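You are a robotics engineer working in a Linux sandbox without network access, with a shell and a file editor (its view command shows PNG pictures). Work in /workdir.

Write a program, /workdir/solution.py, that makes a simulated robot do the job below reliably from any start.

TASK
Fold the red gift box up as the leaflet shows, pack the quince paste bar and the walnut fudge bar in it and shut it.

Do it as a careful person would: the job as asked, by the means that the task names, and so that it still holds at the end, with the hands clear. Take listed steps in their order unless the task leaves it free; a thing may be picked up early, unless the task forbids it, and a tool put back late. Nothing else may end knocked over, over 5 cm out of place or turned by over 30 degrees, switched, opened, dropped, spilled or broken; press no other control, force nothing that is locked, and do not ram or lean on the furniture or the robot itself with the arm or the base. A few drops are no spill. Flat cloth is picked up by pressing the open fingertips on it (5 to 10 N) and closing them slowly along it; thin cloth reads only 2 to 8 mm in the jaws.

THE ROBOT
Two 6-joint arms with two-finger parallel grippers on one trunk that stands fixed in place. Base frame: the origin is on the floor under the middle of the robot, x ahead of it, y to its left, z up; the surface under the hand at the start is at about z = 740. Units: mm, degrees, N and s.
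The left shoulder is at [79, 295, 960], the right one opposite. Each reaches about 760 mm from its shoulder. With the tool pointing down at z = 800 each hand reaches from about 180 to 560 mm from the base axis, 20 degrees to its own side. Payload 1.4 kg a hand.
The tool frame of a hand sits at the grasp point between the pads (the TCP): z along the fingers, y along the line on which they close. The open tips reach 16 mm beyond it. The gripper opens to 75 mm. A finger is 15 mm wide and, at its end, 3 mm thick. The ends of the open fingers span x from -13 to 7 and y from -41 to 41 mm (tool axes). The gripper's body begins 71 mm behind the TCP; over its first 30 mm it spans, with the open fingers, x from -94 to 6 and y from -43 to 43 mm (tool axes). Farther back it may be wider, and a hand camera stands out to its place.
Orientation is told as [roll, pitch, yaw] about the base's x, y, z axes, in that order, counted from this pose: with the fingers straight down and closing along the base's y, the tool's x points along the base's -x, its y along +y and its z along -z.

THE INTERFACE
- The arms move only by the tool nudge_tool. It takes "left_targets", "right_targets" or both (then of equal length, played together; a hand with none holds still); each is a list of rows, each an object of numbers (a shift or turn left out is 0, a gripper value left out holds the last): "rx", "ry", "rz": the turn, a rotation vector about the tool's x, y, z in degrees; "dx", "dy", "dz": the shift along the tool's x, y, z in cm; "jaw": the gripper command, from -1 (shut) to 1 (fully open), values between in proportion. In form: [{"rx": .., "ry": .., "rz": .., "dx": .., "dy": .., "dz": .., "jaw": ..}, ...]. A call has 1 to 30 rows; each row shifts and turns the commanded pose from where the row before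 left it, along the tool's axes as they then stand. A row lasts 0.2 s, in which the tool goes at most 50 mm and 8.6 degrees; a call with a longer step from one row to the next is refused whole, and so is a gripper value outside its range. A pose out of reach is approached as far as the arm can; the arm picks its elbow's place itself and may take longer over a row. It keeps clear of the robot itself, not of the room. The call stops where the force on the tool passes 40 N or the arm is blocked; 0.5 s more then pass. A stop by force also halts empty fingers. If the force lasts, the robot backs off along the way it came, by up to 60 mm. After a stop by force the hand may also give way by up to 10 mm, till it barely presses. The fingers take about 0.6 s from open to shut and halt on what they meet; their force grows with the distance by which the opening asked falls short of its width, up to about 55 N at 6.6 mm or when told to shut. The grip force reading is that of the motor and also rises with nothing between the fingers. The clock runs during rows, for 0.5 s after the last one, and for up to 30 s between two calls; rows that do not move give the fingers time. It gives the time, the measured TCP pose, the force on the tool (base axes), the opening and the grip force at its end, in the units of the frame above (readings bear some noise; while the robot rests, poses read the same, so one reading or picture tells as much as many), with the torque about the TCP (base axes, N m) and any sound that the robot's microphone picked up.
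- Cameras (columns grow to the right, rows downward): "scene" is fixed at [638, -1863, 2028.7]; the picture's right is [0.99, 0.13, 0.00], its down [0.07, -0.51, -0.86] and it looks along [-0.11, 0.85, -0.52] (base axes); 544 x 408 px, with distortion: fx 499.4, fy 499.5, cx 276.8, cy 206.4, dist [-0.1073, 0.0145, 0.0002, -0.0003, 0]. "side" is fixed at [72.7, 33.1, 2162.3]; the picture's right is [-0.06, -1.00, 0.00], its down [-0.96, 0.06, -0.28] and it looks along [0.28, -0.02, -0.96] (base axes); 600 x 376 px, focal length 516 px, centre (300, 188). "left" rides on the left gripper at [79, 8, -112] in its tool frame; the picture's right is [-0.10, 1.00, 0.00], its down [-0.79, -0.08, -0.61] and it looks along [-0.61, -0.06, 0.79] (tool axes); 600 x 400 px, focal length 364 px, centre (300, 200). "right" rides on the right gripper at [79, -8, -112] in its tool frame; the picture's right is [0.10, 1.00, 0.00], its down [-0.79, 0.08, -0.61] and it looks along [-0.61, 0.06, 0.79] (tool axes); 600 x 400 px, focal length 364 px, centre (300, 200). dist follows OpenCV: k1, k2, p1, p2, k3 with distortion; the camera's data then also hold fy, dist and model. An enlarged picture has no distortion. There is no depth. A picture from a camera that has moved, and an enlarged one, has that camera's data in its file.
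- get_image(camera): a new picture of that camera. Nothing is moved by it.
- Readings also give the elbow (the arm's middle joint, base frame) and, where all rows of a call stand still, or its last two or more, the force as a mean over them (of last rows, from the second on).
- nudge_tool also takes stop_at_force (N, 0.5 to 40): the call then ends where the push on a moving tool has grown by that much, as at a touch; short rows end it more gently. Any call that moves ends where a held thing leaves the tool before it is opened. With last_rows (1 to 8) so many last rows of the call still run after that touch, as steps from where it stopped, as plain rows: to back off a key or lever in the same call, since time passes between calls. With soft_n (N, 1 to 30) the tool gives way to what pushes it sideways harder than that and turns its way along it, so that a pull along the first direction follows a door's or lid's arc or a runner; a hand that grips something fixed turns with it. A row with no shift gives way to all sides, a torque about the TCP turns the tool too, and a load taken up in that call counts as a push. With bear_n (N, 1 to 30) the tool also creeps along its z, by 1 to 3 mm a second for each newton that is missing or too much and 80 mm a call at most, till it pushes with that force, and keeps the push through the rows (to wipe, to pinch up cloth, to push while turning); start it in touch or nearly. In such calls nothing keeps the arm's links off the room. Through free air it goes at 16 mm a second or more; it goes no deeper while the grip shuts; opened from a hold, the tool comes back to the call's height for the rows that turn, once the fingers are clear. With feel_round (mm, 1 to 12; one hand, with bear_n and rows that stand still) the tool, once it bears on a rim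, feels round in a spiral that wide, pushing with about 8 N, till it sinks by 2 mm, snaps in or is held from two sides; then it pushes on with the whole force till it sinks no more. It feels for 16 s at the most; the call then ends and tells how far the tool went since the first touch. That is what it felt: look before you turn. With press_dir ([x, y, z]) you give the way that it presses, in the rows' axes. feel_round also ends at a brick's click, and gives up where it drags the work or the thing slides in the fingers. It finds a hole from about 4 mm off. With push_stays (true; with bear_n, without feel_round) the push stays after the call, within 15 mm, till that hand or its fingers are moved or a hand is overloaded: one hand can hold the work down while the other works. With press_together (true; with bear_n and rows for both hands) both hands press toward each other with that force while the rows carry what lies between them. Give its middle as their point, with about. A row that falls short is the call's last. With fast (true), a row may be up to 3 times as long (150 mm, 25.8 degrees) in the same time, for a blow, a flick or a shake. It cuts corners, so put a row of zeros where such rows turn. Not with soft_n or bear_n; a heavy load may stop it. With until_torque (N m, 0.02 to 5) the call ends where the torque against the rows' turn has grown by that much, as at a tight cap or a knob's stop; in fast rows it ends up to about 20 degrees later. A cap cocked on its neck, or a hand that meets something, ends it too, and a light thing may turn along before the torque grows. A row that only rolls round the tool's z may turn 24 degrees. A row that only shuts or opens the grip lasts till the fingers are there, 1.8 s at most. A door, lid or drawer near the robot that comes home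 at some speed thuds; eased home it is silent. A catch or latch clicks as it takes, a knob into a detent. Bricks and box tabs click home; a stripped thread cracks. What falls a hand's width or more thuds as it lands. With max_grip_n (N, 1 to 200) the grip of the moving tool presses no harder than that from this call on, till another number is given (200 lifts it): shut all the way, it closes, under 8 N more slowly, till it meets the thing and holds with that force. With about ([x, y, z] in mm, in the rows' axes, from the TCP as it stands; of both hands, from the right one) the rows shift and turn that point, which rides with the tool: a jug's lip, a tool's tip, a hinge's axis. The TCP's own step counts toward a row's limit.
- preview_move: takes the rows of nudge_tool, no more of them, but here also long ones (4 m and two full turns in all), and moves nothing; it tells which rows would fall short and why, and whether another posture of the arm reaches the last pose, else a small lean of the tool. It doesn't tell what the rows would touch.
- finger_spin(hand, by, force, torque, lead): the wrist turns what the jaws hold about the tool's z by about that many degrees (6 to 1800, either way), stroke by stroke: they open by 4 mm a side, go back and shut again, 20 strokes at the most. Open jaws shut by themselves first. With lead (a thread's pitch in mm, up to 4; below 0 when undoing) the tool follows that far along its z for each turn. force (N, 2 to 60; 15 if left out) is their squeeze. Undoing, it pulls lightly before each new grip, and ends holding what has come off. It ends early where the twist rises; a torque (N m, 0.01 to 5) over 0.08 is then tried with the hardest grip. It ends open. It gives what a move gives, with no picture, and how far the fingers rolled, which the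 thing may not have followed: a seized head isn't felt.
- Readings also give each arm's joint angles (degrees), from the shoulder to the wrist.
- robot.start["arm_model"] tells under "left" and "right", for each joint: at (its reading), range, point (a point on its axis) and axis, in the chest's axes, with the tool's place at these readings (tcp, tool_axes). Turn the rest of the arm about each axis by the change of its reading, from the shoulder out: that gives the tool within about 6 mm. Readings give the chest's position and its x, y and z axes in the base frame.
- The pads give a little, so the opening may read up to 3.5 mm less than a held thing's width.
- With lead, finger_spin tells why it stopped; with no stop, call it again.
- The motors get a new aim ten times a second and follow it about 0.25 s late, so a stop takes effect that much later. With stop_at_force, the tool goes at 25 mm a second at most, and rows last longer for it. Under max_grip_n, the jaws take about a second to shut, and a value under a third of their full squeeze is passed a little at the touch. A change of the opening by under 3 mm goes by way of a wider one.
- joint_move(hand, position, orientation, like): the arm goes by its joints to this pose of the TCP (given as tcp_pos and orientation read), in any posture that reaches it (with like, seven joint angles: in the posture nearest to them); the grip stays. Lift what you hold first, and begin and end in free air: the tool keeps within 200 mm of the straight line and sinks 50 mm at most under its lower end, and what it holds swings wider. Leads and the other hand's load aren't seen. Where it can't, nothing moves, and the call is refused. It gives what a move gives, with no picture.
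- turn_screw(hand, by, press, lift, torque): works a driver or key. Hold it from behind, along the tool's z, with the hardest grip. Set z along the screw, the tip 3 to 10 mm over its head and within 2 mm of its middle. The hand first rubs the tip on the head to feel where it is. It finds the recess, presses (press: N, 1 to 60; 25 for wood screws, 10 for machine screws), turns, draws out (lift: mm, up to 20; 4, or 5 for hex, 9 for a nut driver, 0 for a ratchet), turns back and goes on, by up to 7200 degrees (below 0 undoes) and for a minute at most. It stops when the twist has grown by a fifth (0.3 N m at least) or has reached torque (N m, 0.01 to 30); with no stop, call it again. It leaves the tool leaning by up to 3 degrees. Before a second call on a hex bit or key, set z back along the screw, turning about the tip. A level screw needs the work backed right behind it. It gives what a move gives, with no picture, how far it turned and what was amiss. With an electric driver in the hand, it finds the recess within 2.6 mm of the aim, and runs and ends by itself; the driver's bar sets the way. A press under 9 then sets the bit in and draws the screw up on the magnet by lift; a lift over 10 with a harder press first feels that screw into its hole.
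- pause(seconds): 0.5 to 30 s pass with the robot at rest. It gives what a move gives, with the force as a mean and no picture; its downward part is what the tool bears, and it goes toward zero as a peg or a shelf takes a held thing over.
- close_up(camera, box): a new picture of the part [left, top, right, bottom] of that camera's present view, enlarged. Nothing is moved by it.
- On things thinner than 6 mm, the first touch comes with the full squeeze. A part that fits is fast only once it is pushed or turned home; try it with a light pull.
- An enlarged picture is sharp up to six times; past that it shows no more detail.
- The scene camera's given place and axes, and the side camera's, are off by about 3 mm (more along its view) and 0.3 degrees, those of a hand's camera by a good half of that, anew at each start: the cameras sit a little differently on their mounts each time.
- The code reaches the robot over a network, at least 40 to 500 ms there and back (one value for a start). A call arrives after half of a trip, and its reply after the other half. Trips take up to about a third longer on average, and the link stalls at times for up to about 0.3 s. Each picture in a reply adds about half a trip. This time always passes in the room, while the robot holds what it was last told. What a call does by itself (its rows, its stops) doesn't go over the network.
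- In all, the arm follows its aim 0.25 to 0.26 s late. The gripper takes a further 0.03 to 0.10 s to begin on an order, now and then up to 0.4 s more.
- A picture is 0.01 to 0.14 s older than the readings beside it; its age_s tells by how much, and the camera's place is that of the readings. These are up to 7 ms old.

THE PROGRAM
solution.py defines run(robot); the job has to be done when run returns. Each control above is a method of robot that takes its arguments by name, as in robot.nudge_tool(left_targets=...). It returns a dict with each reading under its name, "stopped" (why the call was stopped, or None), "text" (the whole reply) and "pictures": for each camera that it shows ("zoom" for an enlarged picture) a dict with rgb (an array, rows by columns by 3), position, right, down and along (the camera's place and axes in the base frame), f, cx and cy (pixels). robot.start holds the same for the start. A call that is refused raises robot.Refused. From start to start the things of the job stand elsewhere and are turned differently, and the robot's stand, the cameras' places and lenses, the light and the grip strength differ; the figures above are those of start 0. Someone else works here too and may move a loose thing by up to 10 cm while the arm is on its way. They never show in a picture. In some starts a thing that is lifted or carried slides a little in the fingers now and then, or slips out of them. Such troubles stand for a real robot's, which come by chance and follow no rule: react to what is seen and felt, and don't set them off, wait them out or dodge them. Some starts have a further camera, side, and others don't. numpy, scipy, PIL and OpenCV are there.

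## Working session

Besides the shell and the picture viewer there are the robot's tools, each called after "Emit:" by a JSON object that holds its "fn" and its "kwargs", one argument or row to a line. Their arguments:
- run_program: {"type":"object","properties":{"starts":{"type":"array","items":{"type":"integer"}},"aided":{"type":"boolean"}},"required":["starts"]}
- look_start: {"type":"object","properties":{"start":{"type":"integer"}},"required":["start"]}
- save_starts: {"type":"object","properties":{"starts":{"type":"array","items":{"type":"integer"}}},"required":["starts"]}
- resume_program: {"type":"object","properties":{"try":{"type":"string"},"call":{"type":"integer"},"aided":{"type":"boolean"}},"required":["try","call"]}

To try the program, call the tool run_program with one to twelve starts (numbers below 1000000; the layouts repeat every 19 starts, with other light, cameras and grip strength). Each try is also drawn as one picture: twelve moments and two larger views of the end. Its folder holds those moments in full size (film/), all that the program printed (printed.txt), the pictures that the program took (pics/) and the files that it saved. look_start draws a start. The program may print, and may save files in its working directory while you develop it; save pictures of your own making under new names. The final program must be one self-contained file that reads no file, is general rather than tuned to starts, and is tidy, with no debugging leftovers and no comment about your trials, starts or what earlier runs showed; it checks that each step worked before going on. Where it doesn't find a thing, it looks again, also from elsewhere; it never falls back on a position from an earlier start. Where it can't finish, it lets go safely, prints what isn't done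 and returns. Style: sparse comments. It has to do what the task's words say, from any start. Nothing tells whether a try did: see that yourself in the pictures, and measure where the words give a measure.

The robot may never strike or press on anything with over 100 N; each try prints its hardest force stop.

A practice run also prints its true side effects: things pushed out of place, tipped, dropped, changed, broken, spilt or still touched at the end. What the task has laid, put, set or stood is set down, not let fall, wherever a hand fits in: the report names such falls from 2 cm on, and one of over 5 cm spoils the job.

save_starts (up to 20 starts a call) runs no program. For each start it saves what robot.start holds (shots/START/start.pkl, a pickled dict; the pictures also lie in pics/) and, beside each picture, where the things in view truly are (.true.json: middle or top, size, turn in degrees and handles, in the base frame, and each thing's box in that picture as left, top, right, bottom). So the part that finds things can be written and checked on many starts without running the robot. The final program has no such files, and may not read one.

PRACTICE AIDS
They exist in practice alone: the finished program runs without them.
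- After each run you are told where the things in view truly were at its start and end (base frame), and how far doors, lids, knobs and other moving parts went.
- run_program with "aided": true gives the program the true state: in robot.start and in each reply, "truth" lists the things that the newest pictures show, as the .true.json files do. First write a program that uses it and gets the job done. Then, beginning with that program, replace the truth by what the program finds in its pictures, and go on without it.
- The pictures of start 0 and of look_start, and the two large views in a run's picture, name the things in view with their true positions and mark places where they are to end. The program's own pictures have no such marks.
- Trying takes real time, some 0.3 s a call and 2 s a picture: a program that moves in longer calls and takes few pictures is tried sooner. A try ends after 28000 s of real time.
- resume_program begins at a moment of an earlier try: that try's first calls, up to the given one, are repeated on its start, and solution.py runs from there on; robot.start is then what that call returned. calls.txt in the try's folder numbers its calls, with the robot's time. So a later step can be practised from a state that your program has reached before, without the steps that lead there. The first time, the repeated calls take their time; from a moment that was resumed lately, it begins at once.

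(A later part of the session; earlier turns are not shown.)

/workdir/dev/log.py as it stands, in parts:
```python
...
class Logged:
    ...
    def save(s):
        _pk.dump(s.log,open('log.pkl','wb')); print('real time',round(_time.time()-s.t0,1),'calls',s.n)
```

Emit:
{"fn": "run_program", "kwargs": {
  "starts": [200,201,202,203,204,205,206,207,208,209]
}}

```text
start 200: the program ran to its end; ended at 887 s after 347 calls; force stops 0; side effects: none; picture: runs/103_start200/film.png
truly, at the start (base frame, mm): red gift box middle [448.0, 83.0, 741.0], turned -67.0 degrees; quince paste bar middle [451.0, 516.0, 749.0], turned -7.0 degrees; red gift box inside top [452.0, 85.0, 743.0], turned -67.0 degrees; walnut fudge bar middle [390.0, -251.0, 749.0], turned -54.0 degrees; red gift box right front ear middle [411.0, -50.0, 741.0], turned to -0.0 degrees (shut 90.0, open 0.0); red gift box front wall middle [368.0, 50.0, 741.0], turned to 0.0 degrees (shut 90.0, open 0.0); red gift box left inner wall middle [374.0, 261.0, 741.0], turned to 0.0 degrees (shut 90.0, open 0.0); red gift box left wall top middle [388.0, 228.0, 741.0], turned to 0.0 degrees (shut 90.0, open 0.0); red gift box left front ear middle [328.0, 151.0, 741.0], turned to -0.0 degrees (shut 90.0, open 0.0); red gift box left outer wall middle [401.0, 195.0, 741.0], turned to -0.0 degrees (shut 90.0, open 0.0); red gift box right outer wall middle [494.0, -29.0, 741.0], turned to -0.0 degrees (shut 90.0, open 0.0); red gift box right wall top middle [508.0, -62.0, 741.0], turned to 0.0 degrees (shut 90.0, open 0.0); red gift box right inner wall middle [522.0, -94.0, 741.0], turned to 0.0 degrees (shut 90.0, open 0.0); red gift box left back ear middle [485.0, 216.0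, 741.0], turned to 0.0 degrees (shut 90.0, open 0.0); red gift box right back ear middle [568.0, 15.0, 741.0], turned to 0.0 degrees (shut 90.0, open 0.0); red gift box back wall middle [528.0, 116.0, 741.0], turned to -0.0 degrees (shut 90.0, open 0.0)
truly, at the end (base frame, mm): red gift box middle [431.0, -3.0, 741.0], turned -90.0 degrees; quince paste bar middle [440.0, -1.0, 752.0], turned -89.0 degrees; red gift box inside top [435.0, -3.0, 743.0], turned -90.0 degrees; walnut fudge bar middle [439.0, 0.0, 771.0], turned 87.0 degrees; red gift box right wall top middle [431.0, -88.0, 807.0], turned to 80.6 degrees (shut 90.0, open 0.0); red gift box left wall top middle [431.0, 83.0, 807.0], turned to 80.5 degrees (shut 90.0, open 0.0); red gift box right outer wall middle [431.0, -91.0, 774.0], turned to 89.6 degrees (shut 90.0, open 0.0); red gift box right front ear middle [398.0, -88.0, 775.0], turned to 89.5 degrees (shut 90.0, open 0.0); red gift box left outer wall middle [431.0, 86.0, 774.0], turned to 89.6 degrees (shut 90.0, open 0.0); red gift box left front ear middle [398.0, 82.0, 775.0], turned to 89.5 degrees (shut 90.0, open 0.0); red gift box right inner wall middle [431.0, -84.0, 776.0], turned to 98.7 degrees (shut 90.0, open 0.0); red gift box right lid wing middle [432.0, -79.0, 780.0], turned to 90.7 degrees (shut 90.0, open 0.0); red gift box left inner wall middle [431.0, 79.0, 776.0], turned to 98.8 degrees (shut 90.0, open 0.0); red gift box left lid wing middle [432.0, 75.0, 780.0], turned to 89.1 degrees (shut 90.0, open 0.0); red gift box right back ear middle [461.0, -88.0, 772.0], turned to 89.5 degrees (shut 90.0, open 0.0); red gift box left back ear middle [461.0, 83.0, 772.0], turned to 89.5 degrees (shut 90.0, open 0.0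)
truly, parts that move: red gift box right front ear turns from 90 (shut) to 0 (open) degrees: -0 at the start, -31 to 150.2 on the way, 89.5 at the end; red gift box front wall turns from 90 (shut) to 0 (open) degrees: 0 at the start, 0 to 147.8 on the way, 84.9 at the end; red gift box left inner wall turns from 90 (shut) to 0 (open) degrees: 0 at the start, -0.1 to 111.5 on the way, 98.8 at the end; red gift box left wall top turns from 90 (shut) to 0 (open) degrees: 0 at the start, -0.2 to 99.4 on the way, 80.5 at the end; red gift box left front ear turns from 90 (shut) to 0 (open) degrees: -0 at the start, -31 to 155.1 on the way, 89.5 at the end; red gift box left outer wall turns from 90 (shut) to 0 (open) degrees: -0 at the start, -1.5 to 90.3 on the way, 89.6 at the end; red gift box right outer wall turns from 90 (shut) to 0 (open) degrees: -0 at the start, -0 to 90.1 on the way, 89.6 at the end; red gift box right wall top turns from 90 (shut) to 0 (open) degrees: 0 at the start, -0.3 to 98.1 on the way, 80.6 at the end
The box is folded, packed and shut.

start 201: the program ran to its end; ended at 737 s after 342 calls; force stops 0; side effects: none; picture: runs/103_start201/film.png
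truly, at the start (base frame, mm): red gift box middle [420.0, 75.0, 741.0], turned -59.0 degrees; quince paste bar middle [486.0, 343.0, 749.0], turned -61.0 degrees; red gift box inside top [423.0, 77.0, 743.0], turned -59.0 degrees; walnut fudge bar middle [338.0, -223.0, 749.0], turned 87.0 degrees; red gift box right front ear middle [402.0, -62.0, 741.0], turned to -0.0 degrees (shut 90.0, open 0.0); red gift box front wall middle [346.0, 31.0, 741.0], turned to 0.0 degrees (shut 90.0, open 0.0); red gift box right outer wall middle [482.0, -29.0, 741.0], turned to -0.0 degrees (shut 90.0, open 0.0); red gift box right wall top middle [500.0, -59.0, 741.0], turned to 0.0 degrees (shut 90.0, open 0.0); red gift box right inner wall middle [518.0, -90.0, 741.0], turned to 0.0 degrees (shut 90.0, open 0.0); red gift box left front ear middle [291.0, 125.0, 741.0], turned to -0.0 degrees (shut 90.0, open 0.0); red gift box right back ear middle [549.0, 25.0, 741.0], turned to 0.0 degrees (shut 90.0, open 0.0); red gift box left outer wall middle [358.0, 179.0, 741.0], turned to -0.0 degrees (shut 90.0, open 0.0); red gift box back wall middle [494.0, 120.0, 741.0], turned to -0.0 degrees (shut 90.0, open 0.0); red gift box left inner wall middle [321.0, 240.0, 741.0], turned to 0.0 degrees (shut 90.0, open 0.0); red gift box left wall top middle [339.0, 210.0, 741.0], turned to 0.0 degrees (shut 90.0, open 0.0); red gift box left back ear middle [437.0, 212.0, 741.0], turned to 0.0 degrees (shut 90.0, open 0.0)
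truly, at the end (base frame, mm): red gift box middle [425.0, 0.0, 741.0], turned -90.0 degrees; quince paste bar middle [431.0, 4.0, 752.0], turned -89.0 degrees; red gift box inside top [429.0, 0.0, 743.0], turned -90.0 degrees; walnut fudge bar middle [432.0, 1.0, 771.0], turned 90.0 degrees; red gift box right wall top middle [425.0, -85.0, 807.0], turned to 80.7 degrees (shut 90.0, open 0.0); red gift box left wall top middle [425.0, 85.0, 807.0], turned to 81.0 degrees (shut 90.0, open 0.0); red gift box right outer wall middle [425.0, -89.0, 774.0], turned to 89.6 degrees (shut 90.0, open 0.0); red gift box right front ear middle [393.0, -85.0, 775.0], turned to 89.5 degrees (shut 90.0, open 0.0); red gift box left outer wall middle [425.0, 88.0, 774.0], turned to 89.6 degrees (shut 90.0, open 0.0); red gift box left front ear middle [392.0, 85.0, 775.0], turned to 89.5 degrees (shut 90.0, open 0.0); red gift box right inner wall middle [425.0, -82.0, 776.0], turned to 98.6 degrees (shut 90.0, open 0.0); red gift box right lid wing middle [427.0, -77.0, 780.0], turned to 90.2 degrees (shut 90.0, open 0.0); red gift box left inner wall middle [425.0, 81.0, 776.0], turned to 98.3 degrees (shut 90.0, open 0.0); red gift box left lid wing middle [426.0, 77.0, 780.0], turned to 89.1 degrees (shut 90.0, open 0.0); red gift box right back ear middle [455.0, -85.0, 772.0], turned to 89.5 degrees (shut 90.0, open 0.0); red gift box left back ear middle [454.0, 85.0, 772.0], turned to 89.5 degrees (shut 90.0, open 0.0)
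truly, parts that move: red gift box right front ear turns from 90 (shut) to 0 (open) degrees: -0 at the start, -32.2 to 152.4 on the way, 89.5 at the end; red gift box front wall turns from 90 (shut) to 0 (open) degrees: 0 at the start, 0 to 148.1 on the way, 85.2 at the end; red gift box right outer wall turns from 90 (shut) to 0 (open) degrees: -0 at the start, -0 to 90 on the way, 89.6 at the end; red gift box right wall top turns from 90 (shut) to 0 (open) degrees: 0 at the start, 0 to 98 on the way, 80.7 at the end; red gift box right inner wall turns from 90 (shut) to 0 (open) degrees: 0 at the start, 0 to 109.1 on the way, 98.6 at the end; red gift box left front ear turns from 90 (shut) to 0 (open) degrees: -0 at the start, -32.2 to 161.2 on the way, 89.5 at the end; red gift box right back ear turns from 90 (shut) to 0 (open) degrees: 0 at the start, -29.8 to 151.6 on the way, 89.5 at the end; red gift box left outer wall turns from 90 (shut) to 0 (open) degrees: -0 at the start, -0 to 90 on the way, 89.6 at the end
The box is folded, packed and shut.

start 202: the program ran to its end; ended at 805 s after 362 calls; force stops 0; side effects: none; picture: runs/103_start202/film.png
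truly, at the start (base frame, mm): red gift box middle [442.0, 135.0, 741.0], turned -96.0 degrees; quince paste bar middle [612.0, 311.0, 749.0], turned 65.0 degrees; red gift box inside top [446.0, 134.0, 743.0], turned -96.0 degrees; walnut fudge bar middle [532.0, -299.0, 749.0], turned 38.0 degrees; red gift box left front ear middle [369.0, 252.0, 741.0], turned to -0.0 degrees (shut 90.0, open 0.0); red gift box left inner wall middle [463.0, 326.0, 741.0], turned to 0.0 degrees (shut 90.0, open 0.0); red gift box left wall top middle [459.0, 291.0, 741.0], turned to 0.0 degrees (shut 90.0, open 0.0); red gift box left outer wall middle [455.0, 255.0, 741.0], turned to -0.0 degrees (shut 90.0, open 0.0)
truly, at the end (base frame, mm): red gift box middle [439.0, -3.0, 741.0], turned -87.0 degrees; quince paste bar middle [451.0, 2.0, 752.0], turned -85.0 degrees; red gift box inside top [443.0, -3.0, 743.0], turned -87.0 degrees; walnut fudge bar middle [451.0, 6.0, 771.0], turned 94.0 degrees; red gift box right wall top middle [443.0, -88.0, 806.0], turned to 92.5 degrees (shut 90.0, open 0.0); red gift box left wall top middle [435.0, 82.0, 807.0], turned to 81.4 degrees (shut 90.0, open 0.0); red gift box right front ear middle [410.0, -89.0, 774.0], turned to 89.4 degrees (shut 90.0, open 0.0); red gift box right outer wall middle [443.0, -91.0, 774.0], turned to 89.6 degrees (shut 90.0, open 0.0); red gift box left outer wall middle [435.0, 85.0, 774.0], turned to 89.6 degrees (shut 90.0, open 0.0); red gift box right inner wall middle [443.0, -84.0, 774.0], turned to 86.9 degrees (shut 90.0, open 0.0); red gift box right lid wing middle [444.0, -80.0, 780.0], turned to 90.3 degrees (shut 90.0, open 0.0); red gift box left front ear middle [402.0, 81.0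, 774.0], turned to 89.5 degrees (shut 90.0, open 0.0); red gift box left inner wall middle [435.0, 78.0, 776.0], turned to 97.9 degrees (shut 90.0, open 0.0); red gift box left lid wing middle [437.0, 74.0, 780.0], turned to 89.1 degrees (shut 90.0, open 0.0); red gift box right back ear middle [472.0, -87.0, 772.0], turned to 89.5 degrees (shut 90.0, open 0.0); red gift box left back ear middle [464.0, 83.0, 772.0], turned to 89.5 degrees (shut 90.0, open 0.0)
truly, parts that move: red gift box left front ear turns from 90 (shut) to 0 (open) degrees: -0 at the start, -44.9 to 157 on the way, 89.5 at the end; red gift box left inner wall turns from 90 (shut) to 0 (open) degrees: 0 at the start, 0 to 107.3 on the way, 97.9 at the end; red gift box left wall top turns from 90 (shut) to 0 (open) degrees: 0 at the start, 0 to 99.1 on the way, 81.4 at the end; red gift box left outer wall turns from 90 (shut) to 0 (open) degrees: -0 at the start, -0 to 90.4 on the way, 89.6 at the end; red gift box front wall turns from 90 (shut) to 0 (open) degrees: 0 at the start, 0 to 151.2 on the way, 85.2 at the end; red gift box left back ear turns from 90 (shut) to 0 (open) degrees: 0 at the start, -27.9 to 148.4 on the way, 89.5 at the end; red gift box right front ear turns from 90 (shut) to 0 (open) degrees: -0 at the start, -44.9 to 148.8 on the way, 89.4 at the end; red gift box back wall turns from 90 (shut) to 0 (open) degrees: -0 at the start, -0.3 to 146.9 on the way, 91.2 at the end
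The box is folded, packed and shut.

start 203: the program ran to its end; ended at 897 s after 358 calls; force stops 0; side effects: none; picture: runs/103_start203/film.png
truly, at the start (base frame, mm): red gift box middle [404.0, 202.0, 741.0], turned -60.0 degrees; quince paste bar middle [453.0, 518.0, 749.0], turned 40.0 degrees; red gift box inside top [408.0, 204.0, 743.0], turned -60.0 degrees; walnut fudge bar middle [361.0, -182.0, 749.0], turned 0.0 degrees; red gift box left inner wall middle [309.0, 369.0, 741.0], turned to 0.0 degrees (shut 90.0, open 0.0); red gift box left wall top middle [326.0, 338.0, 741.0], turned to 0.0 degrees (shut 90.0, open 0.0); red gift box left outer wall middle [344.0, 307.0, 741.0], turned to -0.0 degrees (shut 90.0, open 0.0); red gift box left front ear middle [276.0, 254.0, 741.0], turned to -0.0 degrees (shut 90.0, open 0.0); red gift box left back ear middle [424.0, 339.0, 741.0], turned to 0.0 degrees (shut 90.0, open 0.0); red gift box front wall middle [330.0, 159.0, 741.0], turned to 0.0 degrees (shut 90.0, open 0.0); red gift box back wall middle [480.0, 245.0, 741.0], turned to -0.0 degrees (shut 90.0, open 0.0); red gift box left lid wing middle [503.0, 375.0, 741.0], turned to 0.0 degrees (shut 90.0, open 0.0); red gift box lid middle [553.0, 288.0, 741.0], turned to -0.0 degrees (shut 90.0, open 0.0); red gift box right front ear middle [385.0, 66.0, 741.0], turned to -0.0 degrees (shut 90.0, open 0.0); red gift box right outer wall middle [465.0, 97.0, 741.0], turned to -0.0 degrees (shut 90.0, open 0.0); red gift box right back ear middle [532.0, 150.0, 741.0], turned to 0.0 degrees (shut 90.0, open 0.0)
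truly, at the end (base frame, mm): red gift box middle [435.0, 0.0, 741.0], turned -90.0 degrees; quince paste bar middle [442.0, 2.0, 752.0], turned -89.0 degrees; red gift box inside top [439.0, 0.0, 743.0], turned -90.0 degrees; walnut fudge bar middle [436.0, 0.0, 771.0], turned 89.0 degrees; red gift box right wall top middle [435.0, -86.0, 807.0], turned to 82.3 degrees (shut 90.0, open 0.0); red gift box left wall top middle [434.0, 85.0, 807.0], turned to 80.3 degrees (shut 90.0, open 0.0); red gift box right outer wall middle [435.0, -89.0, 774.0], turned to 89.6 degrees (shut 90.0, open 0.0); red gift box right front ear middle [403.0, -86.0, 774.0], turned to 89.5 degrees (shut 90.0, open 0.0); red gift box right inner wall middle [435.0, -82.0, 775.0], turned to 97.0 degrees (shut 90.0, open 0.0); red gift box left outer wall middle [434.0, 88.0, 774.0], turned to 89.6 degrees (shut 90.0, open 0.0); red gift box left front ear middle [402.0, 85.0, 774.0], turned to 89.5 degrees (shut 90.0, open 0.0); red gift box right lid wing middle [436.0, -77.0, 780.0], turned to 91.1 degrees (shut 90.0, open 0.0); red gift box left inner wall middle [434.0, 81.0, 776.0], turned to 99.0 degrees (shut 90.0, open 0.0); red gift box right back ear middle [465.0, -85.0, 772.0], turned to 89.5 degrees (shut 90.0, open 0.0); red gift box left lid wing middle [435.0, 77.0, 780.0], turned to 89.1 degrees (shut 90.0, open 0.0); red gift box left back ear middle [464.0, 85.0, 772.0], turned to 89.5 degrees (shut 90.0, open 0.0)
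truly, parts that move: red gift box left inner wall turns from 90 (shut) to 0 (open) degrees: 0 at the start, -0.6 to 111.1 on the way, 99 at the end; red gift box left wall top turns from 90 (shut) to 0 (open) degrees: 0 at the start, -0.7 to 98.1 on the way, 80.3 at the end; red gift box left outer wall turns from 90 (shut) to 0 (open) degrees: -0 at the start, -0 to 90.4 on the way, 89.6 at the end; red gift box left front ear turns from 90 (shut) to 0 (open) degrees: -0 at the start, -33.5 to 158.6 on the way, 89.5 at the end; red gift box left back ear turns from 90 (shut) to 0 (open) degrees: 0 at the start, -28.6 to 147.4 on the way, 89.5 at the end; red gift box front wall turns from 90 (shut) to 0 (open) degrees: 0 at the start, 0 to 148.4 on the way, 85.9 at the end; red gift box back wall turns from 90 (shut) to 0 (open) degrees: -0 at the start, -0.3 to 147.3 on the way, 91.2 at the end; red gift box left lid wing turns from 90 (shut) to 0 (open) degrees: 0 at the start, 0 to 153 on the way, 89.1 at the end
The box is folded, packed and shut.

start 204: the program ran to its end; ended at 808 s after 355 calls; force stops 0; side effects: none; picture: runs/103_start204/film.png
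truly, at the start (base frame, mm): red gift box middle [474.0, 206.0, 741.0], turned -67.0 degrees; quince paste bar middle [515.0, 434.0, 749.0], turned -116.0 degrees; red gift box inside top [477.0, 208.0, 743.0], turned -67.0 degrees; walnut fudge bar middle [407.0, -271.0, 749.0], turned 98.0 degrees; red gift box right front ear middle [439.0, 73.0, 741.0], turned to -0.0 degrees (shut 90.0, open 0.0); red gift box front wall middle [395.0, 172.0, 741.0], turned to 0.0 degrees (shut 90.0, open 0.0); red gift box left inner wall middle [397.0, 383.0, 741.0], turned to 0.0 degrees (shut 90.0, open 0.0); red gift box right wall top middle [536.0, 62.0, 741.0], turned to 0.0 degrees (shut 90.0, open 0.0); red gift box right outer wall middle [522.0, 95.0, 741.0], turned to -0.0 degrees (shut 90.0, open 0.0); red gift box right inner wall middle [550.0, 30.0, 741.0], turned to 0.0 degrees (shut 90.0, open 0.0); red gift box left wall top middle [411.0, 350.0, 741.0], turned to 0.0 degrees (shut 90.0, open 0.0); red gift box left front ear middle [352.0, 272.0, 741.0], turned to -0.0 degrees (shut 90.0, open 0.0); red gift box left outer wall middle [425.0, 317.0, 741.0], turned to -0.0 degrees (shut 90.0, open 0.0); red gift box right back ear middle [595.0, 140.0, 741.0], turned to 0.0 degrees (shut 90.0, open 0.0); red gift box left back ear middle [508.0, 340.0, 741.0], turned to 0.0 degrees (shut 90.0, open 0.0); red gift box back wall middle [553.0, 241.0, 741.0], turned to -0.0 degrees (shut 90.0, open 0.0)
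truly, at the end (base frame, mm): red gift box middle [416.0, 12.0, 741.0], turned -91.0 degrees; quince paste bar middle [420.0, 19.0, 752.0], turned 89.0 degrees; walnut fudge bar middle [420.0, 14.0, 771.0], turned -93.0 degrees; red gift box right wall top middle [414.0, -73.0, 807.0], turned to 83.3 degrees (shut 90.0, open 0.0); red gift box left wall top middle [417.0, 97.0, 807.0], turned to 81.1 degrees (shut 90.0, open 0.0); red gift box right outer wall middle [414.0, -76.0, 774.0], turned to 89.6 degrees (shut 90.0, open 0.0); red gift box right front ear middle [381.0, -72.0, 775.0], turned to 89.4 degrees (shut 90.0, open 0.0); red gift box left front ear middle [384.0, 98.0, 775.0], turned to 89.5 degrees (shut 90.0, open 0.0); red gift box left outer wall middle [417.0, 101.0, 774.0], turned to 89.6 degrees (shut 90.0, open 0.0); red gift box right inner wall middle [414.0, -69.0, 775.0], turned to 96.0 degrees (shut 90.0, open 0.0); red gift box right lid wing middle [416.0, -65.0, 780.0], turned to 89.1 degrees (shut 90.0, open 0.0); red gift box right back ear middle [444.0, -73.0, 772.0], turned to 89.5 degrees (shut 90.0, open 0.0); red gift box left inner wall middle [417.0, 94.0, 776.0], turned to 98.2 degrees (shut 90.0, open 0.0); red gift box left lid wing middle [419.0, 89.0, 780.0], turned to 90.2 degrees (shut 90.0, open 0.0); red gift box left back ear middle [447.0, 97.0, 772.0], turned to 89.5 degrees (shut 90.0, open 0.0); red gift box lid middle [416.0, 12.0, 804.0], turned to 91.4 degrees (shut 90.0, open 0.0)
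truly, parts that move: red gift box right front ear turns from 90 (shut) to 0 (open) degrees: -0 at the start, -22.1 to 153.4 on the way, 89.4 at the end; red gift box front wall turns from 90 (shut) to 0 (open) degrees: 0 at the start, 0 to 144.5 on the way, 84 at the end; red gift box left inner wall turns from 90 (shut) to 0 (open) degrees: 0 at the start, -0.1 to 111.4 on the way, 98.2 at the end; red gift box right wall top turns from 90 (shut) to 0 (open) degrees: 0 at the start, 0 to 96 on the way, 83.3 at the end; red gift box right outer wall turns from 90 (shut) to 0 (open) degrees: -0 at the start, -0 to 90.3 on the way, 89.6 at the end; red gift box right inner wall turns from 90 (shut) to 0 (open) degrees: 0 at the start, 0 to 110 on the way, 96 at the end; red gift box left wall top turns from 90 (shut) to 0 (open) degrees: 0 at the start, -0.1 to 93.8 on the way, 81.1 at the end; red gift box left front ear turns from 90 (shut) to 0 (open) degrees: -0 at the start, -22.1 to 160.7 on the way, 89.5 at the end
The box is folded, packed and shut.

start 205: the program ran to its end; ended at 747 s after 350 calls; force stops 1, the hardest at 40 N; side effects: none; picture: runs/103_start205/film.png
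truly, at the start (base frame, mm): red gift box middle [425.0, 115.0, 741.0], turned -116.0 degrees; quince paste bar middle [483.0, 429.0, 749.0], turned 139.0 degrees; red gift box inside top [429.0, 113.0, 743.0], turned -116.0 degrees; walnut fudge bar middle [601.0, -161.0, 749.0], turned 143.0 degrees; red gift box left front ear middle [397.0, 250.0, 741.0], turned to -0.0 degrees (shut 90.0, open 0.0); red gift box right inner wall middle [341.0, -58.0, 741.0], turned to 0.0 degrees (shut 90.0, open 0.0); red gift box left inner wall middle [510.0, 287.0, 741.0], turned to 0.0 degrees (shut 90.0, open 0.0)
truly, at the end (base frame, mm): red gift box middle [416.0, -7.0, 741.0], turned -89.0 degrees; quince paste bar middle [426.0, -9.0, 752.0], turned 94.0 degrees; red gift box inside top [420.0, -7.0, 743.0], turned -89.0 degrees; walnut fudge bar middle [422.0, -12.0, 771.0], turned -91.0 degrees; red gift box right wall top middle [418.0, -92.0, 806.0], turned to 92.5 degrees (shut 90.0, open 0.0); red gift box left wall top middle [415.0, 78.0, 807.0], turned to 80.0 degrees (shut 90.0, open 0.0); red gift box right front ear middle [385.0, -92.0, 775.0], turned to 89.4 degrees (shut 90.0, open 0.0); red gift box right outer wall middle [418.0, -95.0, 774.0], turned to 89.6 degrees (shut 90.0, open 0.0); red gift box left outer wall middle [415.0, 82.0, 774.0], turned to 89.7 degrees (shut 90.0, open 0.0); red gift box right inner wall middle [418.0, -88.0, 774.0], turned to 86.9 degrees (shut 90.0, open 0.0); red gift box left front ear middle [382.0, 78.0, 775.0], turned to 89.5 degrees (shut 90.0, open 0.0); red gift box right lid wing middle [419.0, -84.0, 780.0], turned to 90.4 degrees (shut 90.0, open 0.0); red gift box left inner wall middle [415.0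, 75.0, 776.0], turned to 99.3 degrees (shut 90.0, open 0.0); red gift box left lid wing middle [416.0, 71.0, 780.0], turned to 89.2 degrees (shut 90.0, open 0.0); red gift box right back ear middle [447.0, -91.0, 772.0], turned to 89.5 degrees (shut 90.0, open 0.0); red gift box left back ear middle [444.0, 79.0, 772.0], turned to 89.5 degrees (shut 90.0, open 0.0)
truly, parts that move: red gift box left front ear turns from 90 (shut) to 0 (open) degrees: -0 at the start, -27.1 to 157 on the way, 89.5 at the end; red gift box right inner wall turns from 90 (shut) to 0 (open) degrees: 0 at the start, -0.1 to 112.1 on the way, 86.9 at the end; red gift box left inner wall turns from 90 (shut) to 0 (open) degrees: 0 at the start, 0 to 112 on the way, 99.3 at the end; red gift box front wall turns from 90 (shut) to 0 (open) degrees: 0 at the start, 0 to 146.3 on the way, 85 at the end; red gift box left outer wall turns from 90 (shut) to 0 (open) degrees: -0 at the start, -0 to 90.3 on the way, 89.7 at the end; red gift box left wall top turns from 90 (shut) to 0 (open) degrees: 0 at the start, 0 to 95.6 on the way, 80 at the end; red gift box right front ear turns from 90 (shut) to 0 (open) degrees: -0 at the start, -27.1 to 156.7 on the way, 89.4 at the end; red gift box left back ear turns from 90 (shut) to 0 (open) degrees: 0 at the start, -30.2 to 144.3 on the way, 89.5 at the end
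Starting over: stopped in row 6 (right hand): the force on the tool passed its limit at 40 N (the readings are from after the stop); the commanded pose is now the measured one
The box is folded, packed and shut.

start 206: the program ran to its end; ended at 939 s after 359 calls; force stops 1, the hardest at 40 N; side effects: none; picture: runs/103_start206/film.png
truly, at the start (base frame, mm): red gift box middle [363.0, -12.0, 741.0], turned -96.0 degrees; quince paste bar middle [473.0, 336.0, 749.0], turned -87.0 degrees; red gift box inside top [367.0, -12.0, 743.0], turned -96.0 degrees; walnut fudge bar middle [471.0, -267.0, 749.0], turned 3.0 degrees; red gift box right wall top middle [346.0, -168.0, 741.0], turned to 0.0 degrees (shut 90.0, open 0.0); red gift box right inner wall middle [342.0, -203.0, 741.0], turned to 0.0 degrees (shut 90.0, open 0.0); red gift box left inner wall middle [384.0, 179.0, 741.0], turned to 0.0 degrees (shut 90.0, open 0.0); red gift box left wall top middle [380.0, 144.0, 741.0], turned to 0.0 degrees (shut 90.0, open 0.0); red gift box right outer wall middle [350.0, -132.0, 741.0], turned to -0.0 degrees (shut 90.0, open 0.0); red gift box left outer wall middle [376.0, 108.0, 741.0], turned to -0.0 degrees (shut 90.0, open 0.0); red gift box left front ear middle [291.0, 106.0, 741.0], turned to -0.0 degrees (shut 90.0, open 0.0); red gift box right front ear middle [266.0, -111.0, 741.0], turned to -0.0 degrees (shut 90.0, open 0.0); red gift box right back ear middle [436.0, -130.0, 741.0], turned to 0.0 degrees (shut 90.0, open 0.0); red gift box left back ear middle [460.0, 87.0, 741.0], turned to 0.0 degrees (shut 90.0, open 0.0); red gift box front wall middle [277.0, -2.0, 741.0], turned to 0.0 degrees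 (shut 90.0, open 0.0); red gift box right lid wing middle [522.0, -131.0, 741.0], turned to 0.0 degrees (shut 90.0, open 0.0)
truly, at the end (base frame, mm): red gift box middle [421.0, -7.0, 741.0], turned -90.0 degrees; quince paste bar middle [423.0, -1.0, 752.0], turned -88.0 degrees; red gift box inside top [425.0, -7.0, 743.0], turned -90.0 degrees; red gift box left wall top middle [421.0, 78.0, 807.0], turned to 81.7 degrees (shut 90.0, open 0.0); red gift box right wall top middle [421.0, -92.0, 807.0], turned to 82.1 degrees (shut 90.0, open 0.0); red gift box left outer wall middle [421.0, 82.0, 774.0], turned to 89.6 degrees (shut 90.0, open 0.0); red gift box right outer wall middle [421.0, -96.0, 774.0], turned to 89.6 degrees (shut 90.0, open 0.0); red gift box right front ear middle [388.0, -92.0, 774.0], turned to 89.5 degrees (shut 90.0, open 0.0); red gift box left front ear middle [388.0, 78.0, 774.0], turned to 89.5 degrees (shut 90.0, open 0.0); red gift box left inner wall middle [421.0, 74.0, 776.0], turned to 97.6 degrees (shut 90.0, open 0.0); red gift box right inner wall middle [421.0, -88.0, 775.0], turned to 97.2 degrees (shut 90.0, open 0.0); red gift box left lid wing middle [422.0, 70.0, 780.0], turned to 90.8 degrees (shut 90.0, open 0.0); red gift box right lid wing middle [422.0, -84.0, 780.0], turned to 89.8 degrees (shut 90.0, open 0.0); red gift box left back ear middle [450.0, 78.0, 772.0], turned to 89.5 degrees (shut 90.0, open 0.0); red gift box right back ear middle [451.0, -92.0, 772.0], turned to 89.5 degrees (shut 90.0, open 0.0); red gift box lid middle [421.0, -7.0, 804.0], turned to 91.3 degrees (shut 90.0, open 0.0)
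truly, parts that move: red gift box right wall top turns from 90 (shut) to 0 (open) degrees: 0 at the start, 0 to 97.2 on the way, 82.1 at the end; red gift box right inner wall turns from 90 (shut) to 0 (open) degrees: 0 at the start, 0 to 111.9 on the way, 97.2 at the end; red gift box left inner wall turns from 90 (shut) to 0 (open) degrees: 0 at the start, 0 to 110.6 on the way, 97.6 at the end; red gift box left wall top turns from 90 (shut) to 0 (open) degrees: 0 at the start, -0.2 to 98.2 on the way, 81.7 at the end; red gift box right outer wall turns from 90 (shut) to 0 (open) degrees: -0 at the start, -0 to 90 on the way, 89.6 at the end; red gift box left outer wall turns from 90 (shut) to 0 (open) degrees: -0 at the start, -0 to 90 on the way, 89.6 at the end; red gift box left front ear turns from 90 (shut) to 0 (open) degrees: -0 at the start, -32.3 to 163 on the way, 89.5 at the end; red gift box right front ear turns from 90 (shut) to 0 (open) degrees: -0 at the start, -32.3 to 155.5 on the way, 89.5 at the end
Starting over: stopped in row 6 (left hand): the force on the tool passed its limit at 40 N (the readings are from after the stop); the commanded pose is now the measured one
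The box is folded, packed and shut.

start 207: the program ran to its end; ended at 764 s after 358 calls; force stops 1, the hardest at 40 N; side effects: none; picture: runs/103_start207/film.png
truly, at the start (base frame, mm): red gift box middle [458.0, -45.0, 741.0], turned -49.0 degrees; quince paste bar middle [435.0, 341.0, 749.0], turned -130.0 degrees; red gift box inside top [461.0, -42.0, 743.0], turned -49.0 degrees; walnut fudge bar middle [392.0, -300.0, 749.0], turned -36.0 degrees; red gift box left inner wall middle [333.0, 101.0, 741.0], turned to 0.0 degrees (shut 90.0, open 0.0); red gift box left wall top middle [356.0, 74.0, 741.0], turned to 0.0 degrees (shut 90.0, open 0.0); red gift box left outer wall middle [379.0, 47.0, 741.0], turned to -0.0 degrees (shut 90.0, open 0.0); red gift box left back ear middle [452.0, 93.0, 741.0], turned to 0.0 degrees (shut 90.0, open 0.0); red gift box left front ear middle [322.0, -18.0, 741.0], turned to -0.0 degrees (shut 90.0, open 0.0); red gift box left lid wing middle [522.0, 143.0, 741.0], turned to 0.0 degrees (shut 90.0, open 0.0); red gift box back wall middle [524.0, 11.0, 741.0], turned to -0.0 degrees (shut 90.0, open 0.0); red gift box front wall middle [392.0, -101.0, 741.0], turned to 0.0 degrees (shut 90.0, open 0.0); red gift box lid middle [588.0, 67.0, 741.0], turned to -0.0 degrees (shut 90.0, open 0.0); red gift box right front ear middle [464.0, -183.0, 741.0], turned to -0.0 degrees (shut 90.0, open 0.0); red gift box tuck flap middle [650.0, 119.0, 741.0], turned to -0.0 degrees (shut 90.0, open 0.0); red gift box right back ear middle [593.0, -72.0, 741.0], turned to 0.0 degrees (shut 90.0, open 0.0)
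truly, at the end (base frame, mm): red gift box middle [438.0, 5.0, 741.0], turned -88.0 degrees; quince paste bar middle [440.0, 8.0, 752.0], turned 93.0 degrees; red gift box inside top [442.0, 5.0, 743.0], turned -88.0 degrees; walnut fudge bar middle [441.0, -2.0, 771.0], turned 90.0 degrees; red gift box right wall top middle [440.0, -80.0, 806.0], turned to 91.3 degrees (shut 90.0, open 0.0); red gift box left wall top middle [435.0, 90.0, 807.0], turned to 81.8 degrees (shut 90.0, open 0.0); red gift box right outer wall middle [440.0, -84.0, 774.0], turned to 89.6 degrees (shut 90.0, open 0.0); red gift box right front ear middle [407.0, -81.0, 775.0], turned to 89.6 degrees (shut 90.0, open 0.0); red gift box left outer wall middle [435.0, 93.0, 774.0], turned to 89.6 degrees (shut 90.0, open 0.0); red gift box right lid wing middle [440.0, -72.0, 782.0], turned to 89.8 degrees (shut 90.0, open 0.0); red gift box right inner wall middle [440.0, -77.0, 774.0], turned to 88.0 degrees (shut 90.0, open 0.0); red gift box left front ear middle [402.0, 89.0, 775.0], turned to 89.5 degrees (shut 90.0, open 0.0); red gift box left lid wing middle [436.0, 82.0, 782.0], turned to 89.4 degrees (shut 90.0, open 0.0); red gift box left inner wall middle [435.0, 86.0, 776.0], turned to 97.5 degrees (shut 90.0, open 0.0); red gift box right back ear middle [469.0, -79.0, 772.0], turned to 89.5 degrees (shut 90.0, open 0.0); red gift box left back ear middle [465.0, 91.0, 772.0], turned to 89.5 degrees (shut 90.0, open 0.0)
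truly, parts that move: red gift box left inner wall turns from 90 (shut) to 0 (open) degrees: 0 at the start, 0 to 113.6 on the way, 97.5 at the end; red gift box left wall top turns from 90 (shut) to 0 (open) degrees: 0 at the start, 0 to 98 on the way, 81.8 at the end; red gift box left outer wall turns from 90 (shut) to 0 (open) degrees: -0 at the start, -0 to 90.2 on the way, 89.6 at the end; red gift box left back ear turns from 90 (shut) to 0 (open) degrees: 0 at the start, -27.9 to 153.4 on the way, 89.5 at the end; red gift box left front ear turns from 90 (shut) to 0 (open) degrees: -0 at the start, -29.1 to 158.2 on the way, 89.5 at the end; red gift box left lid wing turns from 90 (shut) to 0 (open) degrees: 0 at the start, -0.1 to 155 on the way, 89.4 at the end; red gift box back wall turns from 90 (shut) to 0 (open) degrees: -0 at the start, -0.3 to 147.2 on the way, 91.2 at the end; red gift box front wall turns from 90 (shut) to 0 (open) degrees: 0 at the start, 0 to 147.4 on the way, 84.8 at the end
Starting over: stopped in row 6 (left hand): the force on the tool passed its limit at 40 N (the readings are from after the stop); the commanded pose is now the measured one
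The box is folded, packed and shut.

start 208: the program ran to its end; ended at 869 s after 395 calls; force stops 0; side effects: none; picture: runs/103_start208/film.png
truly, at the start (base frame, mm): red gift box middle [345.0, 61.0, 741.0], turned -65.0 degrees; quince paste bar middle [288.0, 321.0, 749.0], turned -3.0 degrees; red gift box inside top [349.0, 62.0, 743.0], turned -65.0 degrees; walnut fudge bar middle [330.0, -336.0, 749.0], turned 119.0 degrees; red gift box right front ear middle [314.0, -74.0, 741.0], turned to -0.0 degrees (shut 90.0, open 0.0); red gift box left outer wall middle [294.0, 170.0, 741.0], turned to -0.0 degrees (shut 90.0, open 0.0); red gift box left wall top middle [279.0, 203.0, 741.0], turned to 0.0 degrees (shut 90.0, open 0.0); red gift box left inner wall middle [264.0, 235.0, 741.0], turned to 0.0 degrees (shut 90.0, open 0.0); red gift box front wall middle [267.0, 24.0, 741.0], turned to 0.0 degrees (shut 90.0, open 0.0); red gift box left front ear middle [222.0, 123.0, 741.0], turned to -0.0 degrees (shut 90.0, open 0.0); red gift box left back ear middle [377.0, 195.0, 741.0], turned to 0.0 degrees (shut 90.0, open 0.0); red gift box right outer wall middle [396.0, -49.0, 741.0], turned to -0.0 degrees (shut 90.0, open 0.0); red gift box right wall top middle [412.0, -82.0, 741.0], turned to 0.0 degrees (shut 90.0, open 0.0); red gift box right inner wall middle [426.0, -114.0, 741.0], turned to 0.0 degrees (shut 90.0, open 0.0); red gift box back wall middle [424.0, 97.0, 741.0], turned to -0.0 degrees (shut 90.0, open 0.0); red gift box left lid wing middle [458.0, 224.0, 741.0], turned to 0.0 degrees (shut 90.0, open 0.0)
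truly, at the end (base frame, mm): red gift box middle [416.0, -24.0, 741.0], turned -92.0 degrees; quince paste bar middle [426.0, -21.0, 752.0], turned -92.0 degrees; walnut fudge bar middle [427.0, -23.0, 771.0], turned -93.0 degrees; red gift box right wall top middle [412.0, -109.0, 807.0], turned to 80.1 degrees (shut 90.0, open 0.0); red gift box left wall top middle [420.0, 61.0, 807.0], turned to 79.7 degrees (shut 90.0, open 0.0); red gift box right front ear middle [378.0, -107.0, 775.0], turned to 89.9 degrees (shut 90.0, open 0.0); red gift box right outer wall middle [412.0, -112.0, 774.0], turned to 89.7 degrees (shut 90.0, open 0.0); red gift box right inner wall middle [412.0, -105.0, 776.0], turned to 99.2 degrees (shut 90.0, open 0.0); red gift box right lid wing middle [414.0, -101.0, 780.0], turned to 90.7 degrees (shut 90.0, open 0.0); red gift box left front ear middle [385.0, 62.0, 775.0], turned to 89.9 degrees (shut 90.0, open 0.0); red gift box left outer wall middle [420.0, 64.0, 774.0], turned to 89.7 degrees (shut 90.0, open 0.0); red gift box right back ear middle [442.0, -110.0, 772.0], turned to 89.5 degrees (shut 90.0, open 0.0); red gift box left inner wall middle [420.0, 57.0, 776.0], turned to 99.5 degrees (shut 90.0, open 0.0); red gift box left lid wing middle [421.0, 53.0, 780.0], turned to 89.1 degrees (shut 90.0, open 0.0); red gift box left back ear middle [449.0, 60.0, 772.0], turned to 89.5 degrees (shut 90.0, open 0.0); red gift box lid middle [416.0, -24.0, 804.0], turned to 91.4 degrees (shut 90.0, open 0.0)
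truly, parts that move: red gift box right front ear turns from 90 (shut) to 0 (open) degrees: -0 at the start, -41.5 to 155.1 on the way, 89.9 at the end; red gift box left outer wall turns from 90 (shut) to 0 (open) degrees: -0 at the start, -0 to 90 on the way, 89.7 at the end; red gift box left wall top turns from 90 (shut) to 0 (open) degrees: 0 at the start, 0 to 93 on the way, 79.7 at the end; red gift box left inner wall turns from 90 (shut) to 0 (open) degrees: 0 at the start, 0 to 111 on the way, 99.5 at the end; red gift box front wall turns from 90 (shut) to 0 (open) degrees: 0 at the start, 0 to 150.3 on the way, 82.6 at the end; red gift box left front ear turns from 90 (shut) to 0 (open) degrees: -0 at the start, -41.5 to 158.4 on the way, 89.9 at the end; red gift box left back ear turns from 90 (shut) to 0 (open) degrees: 0 at the start, -26.3 to 144 on the way, 89.5 at the end; red gift box right outer wall turns from 90 (shut) to 0 (open) degrees: -0 at the start, -0 to 90.3 on the way, 89.7 at the end
Starting over: the tuck has slipped
Starting over: the front wall is not in the fingers
The box is folded, packed and shut.

start 209: the program ran to its end; ended at 735 s after 324 calls; force stops 0; side effects: none; picture: runs/103_start209/film.png
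truly, at the start (base frame, mm): red gift box middle [435.0, 115.0, 741.0], turned 162.0 degrees; quince paste bar middle [457.0, 444.0, 749.0], turned -89.0 degrees; red gift box inside top [434.0, 112.0, 743.0], turned 162.0 degrees; walnut fudge bar middle [436.0, -278.0, 749.0], turned -136.0 degrees; red gift box tuck flap middle [357.0, -125.0, 741.0], turned to -0.0 degrees (shut 90.0, open 0.0); red gift box right front ear middle [358.0, 230.0, 741.0], turned to -0.0 degrees (shut 90.0, open 0.0); red gift box left lid wing middle [478.0, -79.0, 741.0], turned to 0.0 degrees (shut 90.0, open 0.0)
truly, at the end (base frame, mm): red gift box middle [434.0, 3.0, 741.0], turned -88.0 degrees; quince paste bar middle [442.0, 3.0, 752.0], turned 95.0 degrees; red gift box inside top [438.0, 3.0, 743.0], turned -88.0 degrees; walnut fudge bar middle [441.0, -1.0, 771.0], turned -88.0 degrees; red gift box right wall top middle [437.0, -82.0, 807.0], turned to 81.3 degrees (shut 90.0, open 0.0); red gift box left wall top middle [430.0, 88.0, 807.0], turned to 80.4 degrees (shut 90.0, open 0.0); red gift box right outer wall middle [437.0, -85.0, 774.0], turned to 89.6 degrees (shut 90.0, open 0.0); red gift box left outer wall middle [430.0, 91.0, 774.0], turned to 89.6 degrees (shut 90.0, open 0.0); red gift box right front ear middle [405.0, -83.0, 774.0], turned to 89.5 degrees (shut 90.0, open 0.0); red gift box left front ear middle [398.0, 87.0, 774.0], turned to 89.5 degrees (shut 90.0, open 0.0); red gift box right lid wing middle [437.0, -74.0, 782.0], turned to 89.9 degrees (shut 90.0, open 0.0); red gift box right inner wall middle [437.0, -78.0, 776.0], turned to 98.0 degrees (shut 90.0, open 0.0); red gift box left lid wing middle [431.0, 80.0, 783.0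], turned to 90.1 degrees (shut 90.0, open 0.0); red gift box left inner wall middle [430.0, 84.0, 776.0], turned to 98.8 degrees (shut 90.0, open 0.0); red gift box left back ear middle [460.0, 89.0, 772.0], turned to 89.5 degrees (shut 90.0, open 0.0); red gift box right back ear middle [467.0, -81.0, 772.0], turned to 89.5 degrees (shut 90.0, open 0.0)
truly, parts that move: red gift box tuck flap turns from 90 (shut) to 0 (open) degrees: -0 at the start, -4 to 136.9 on the way, 90.4 at the end; red gift box right front ear turns from 90 (shut) to 0 (open) degrees: -0 at the start, -36.5 to 152.8 on the way, 89.5 at the end; red gift box left lid wing turns from 90 (shut) to 0 (open) degrees: 0 at the start, 0 to 155.1 on the way, 90.1 at the end; red gift box right wall top turns from 90 (shut) to 0 (open) degrees: 0 at the start, 0 to 97.6 on the way, 81.3 at the end; red gift box right outer wall turns from 90 (shut) to 0 (open) degrees: -0 at the start, -0 to 89.9 on the way, 89.6 at the end; red gift box right inner wall turns from 90 (shut) to 0 (open) degrees: 0 at the start, 0 to 110.5 on the way, 98 at the end; red gift box front wall turns from 90 (shut) to 0 (open) degrees: 0 at the start, 0 to 149.1 on the way, 86.1 at the end; red gift box right back ear turns from 90 (shut) to 0 (open) degrees: 0 at the start, -26.9 to 155.8 on the way, 89.5 at the end
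The box is folded, packed and shut.
```

View /workdir/runs/103_start206/film.png

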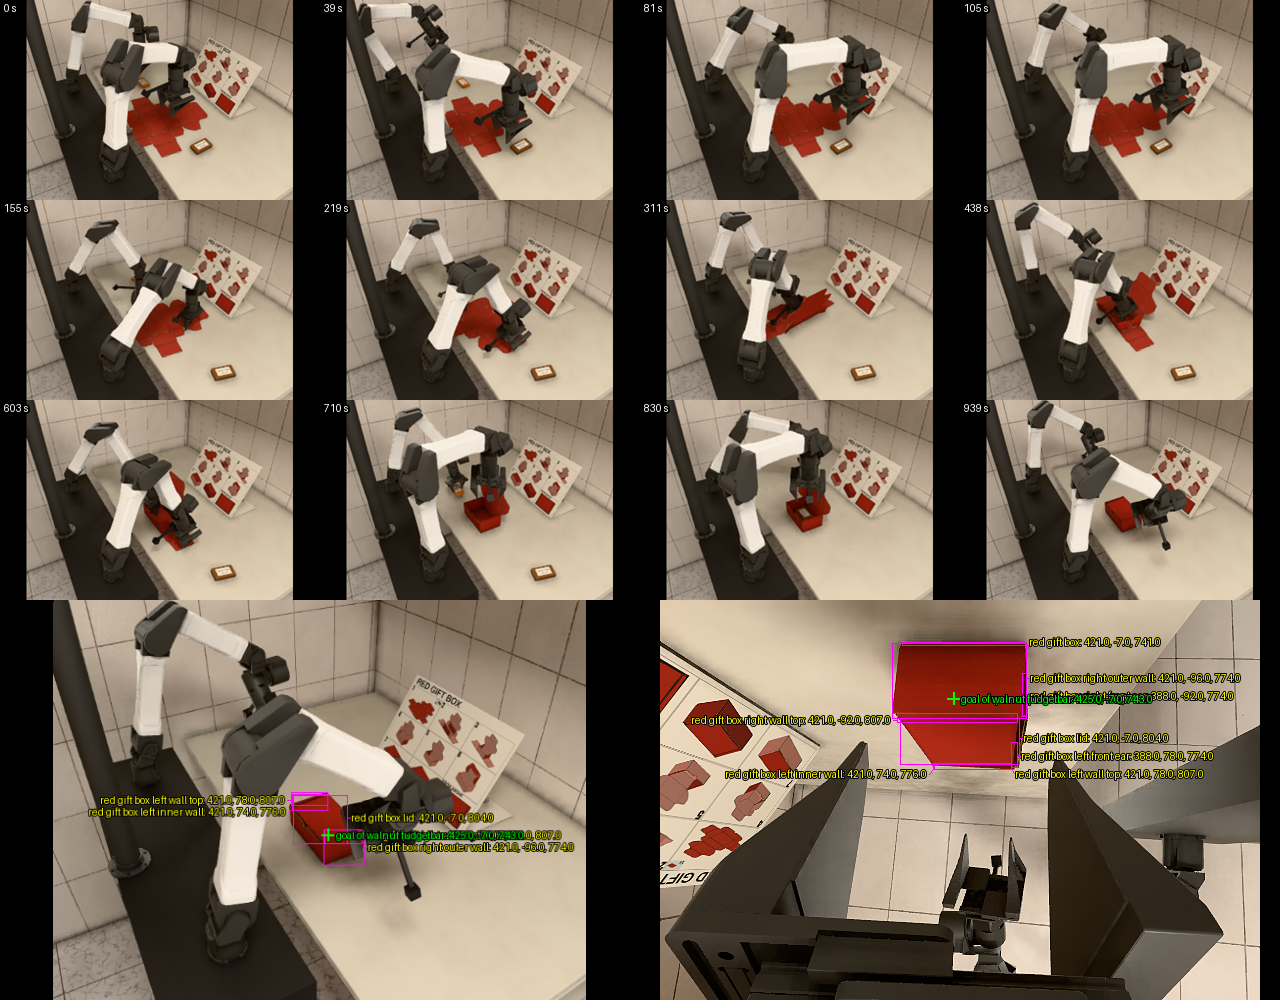

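```bash
cd /workdir && ls runs/103_start206 runs/103_start206/film && ls runs/103_start206/pics | tail -40
```

```text
runs/103_start206:
calls.txt
film
film.png
pics
printed.txt
solution.py

runs/103_start206/film:
00_0s.png
01_39s.png
02_81s.png
03_105s.png
04_155s.png
05_219s.png
06_311s.png
07_438s.png
08_603s.png
09_710s.png
10_830s.png
11_939s.png
319_left.json
319_left.png
322_left.json
322_left.png
330_right.json
330_right.png
335_left.json
335_left.png
336_right.json
336_right.png
338_right.json
338_right.png
341_right.json
341_right.png
349_left.json
349_left.png
354_left.json
354_left.png
355_right.json
355_right.png
370_left.json
370_left.png
371_right.json
371_right.png
386_left.json
386_left.png
387_right.json
387_right.png
398_left.json
398_left.png
399_right.json
399_right.png
403_right.json
403_right.png
406_right.json
406_right.png
412_left.json
412_left.png
413_right.json
413_right.png
```

```bash
cd /workdir && cat > /tmp/sheet.py <<'E'
import sys, glob, os
from PIL import Image, ImageDraw
run=sys.argv[1]
ds=sorted(glob.glob(f'/workdir/runs/{run}_start*'))
W,H=390,260
sheet=Image.new('RGB',(W*4,H*((len(ds)+1)//2)))
for k,d in enumerate(ds):
    for j,side in enumerate(('left','right')):
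        f=sorted(glob.glob(d+f'/pics/*_{side}.png'))[-1]
        im=Image.open(f).convert('RGB').crop((105,0,495,260)).rotate(180)
        ImageDraw.Draw(im).text((4,4),os.path.basename(d)+' '+os.path.basename(f),fill=(0,255,0))
        sheet.paste(im,(W*(2*(k%2)+j),H*(k//2)))
sheet.save('/tmp/sheet.png')
E
python3 /tmp/sheet.py 103; sed -n 1,70p runs/103_start206/calls.txt | cut -c1-170
```

```text
1 1.0 s joint_move
2 2.3 s joint_move
3 4.3 s nudge_tool
4 8.2 s nudge_tool
5 8.7 s get_image
6 13.5 s nudge_tool
7 14.0 s get_image
8 19.9 s nudge_tool
9 20.4 s get_image
10 25.8 s nudge_tool
11 26.3 s get_image
12 30.4 s nudge_tool
13 30.9 s get_image
14 35.0 s nudge_tool
15 35.5 s get_image
16 38.8 s nudge_tool
17 41.8 s nudge_tool
18 42.3 s get_image
19 47.0 s nudge_tool
20 47.5 s get_image
21 53.2 s nudge_tool
22 53.8 s get_image
23 58.9 s nudge_tool
24 59.5 s get_image
25 63.8 s nudge_tool
26 64.4 s get_image
27 68.7 s nudge_tool
28 69.3 s get_image
29 72.4 s nudge_tool
30 75.6 s nudge_tool
31 76.1 s get_image
32 76.8 s get_image
33 81.3 s nudge_tool
34 81.8 s get_image
35 84.0 s nudge_tool
36 85.4 s nudge_tool
37 86.0 s get_image
38 88.4 s nudge_tool
39 92.9 s nudge_tool
40 94.5 s nudge_tool
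41 99.8 s nudge_tool
42 101.9 s nudge_tool
43 105.2 s nudge_tool
44 105.8 s get_image
45 108.6 s nudge_tool
46 111.8 s nudge_tool
47 112.3 s get_image
48 113.1 s get_image
49 116.8 s nudge_tool
50 117.4 s get_image
51 119.6 s nudge_tool
52 120.1 s get_image
53 122.3 s nudge_tool
54 126.5 s nudge_tool
55 128.2 s nudge_tool
56 131.5 s nudge_tool
57 133.4 s nudge_tool
58 137.0 s nudge_tool
59 137.5 s get_image
60 140.2 s nudge_tool
61 143.5 s nudge_tool
62 143.9 s get_image
63 144.7 s get_image
64 147.8 s nudge_tool
65 149.7 s nudge_tool
66 150.1 s get_image
67 150.9 s get_image
68 154.5 s nudge_tool
69 156.3 s nudge_tool
70 158.2 s nudge_tool
```

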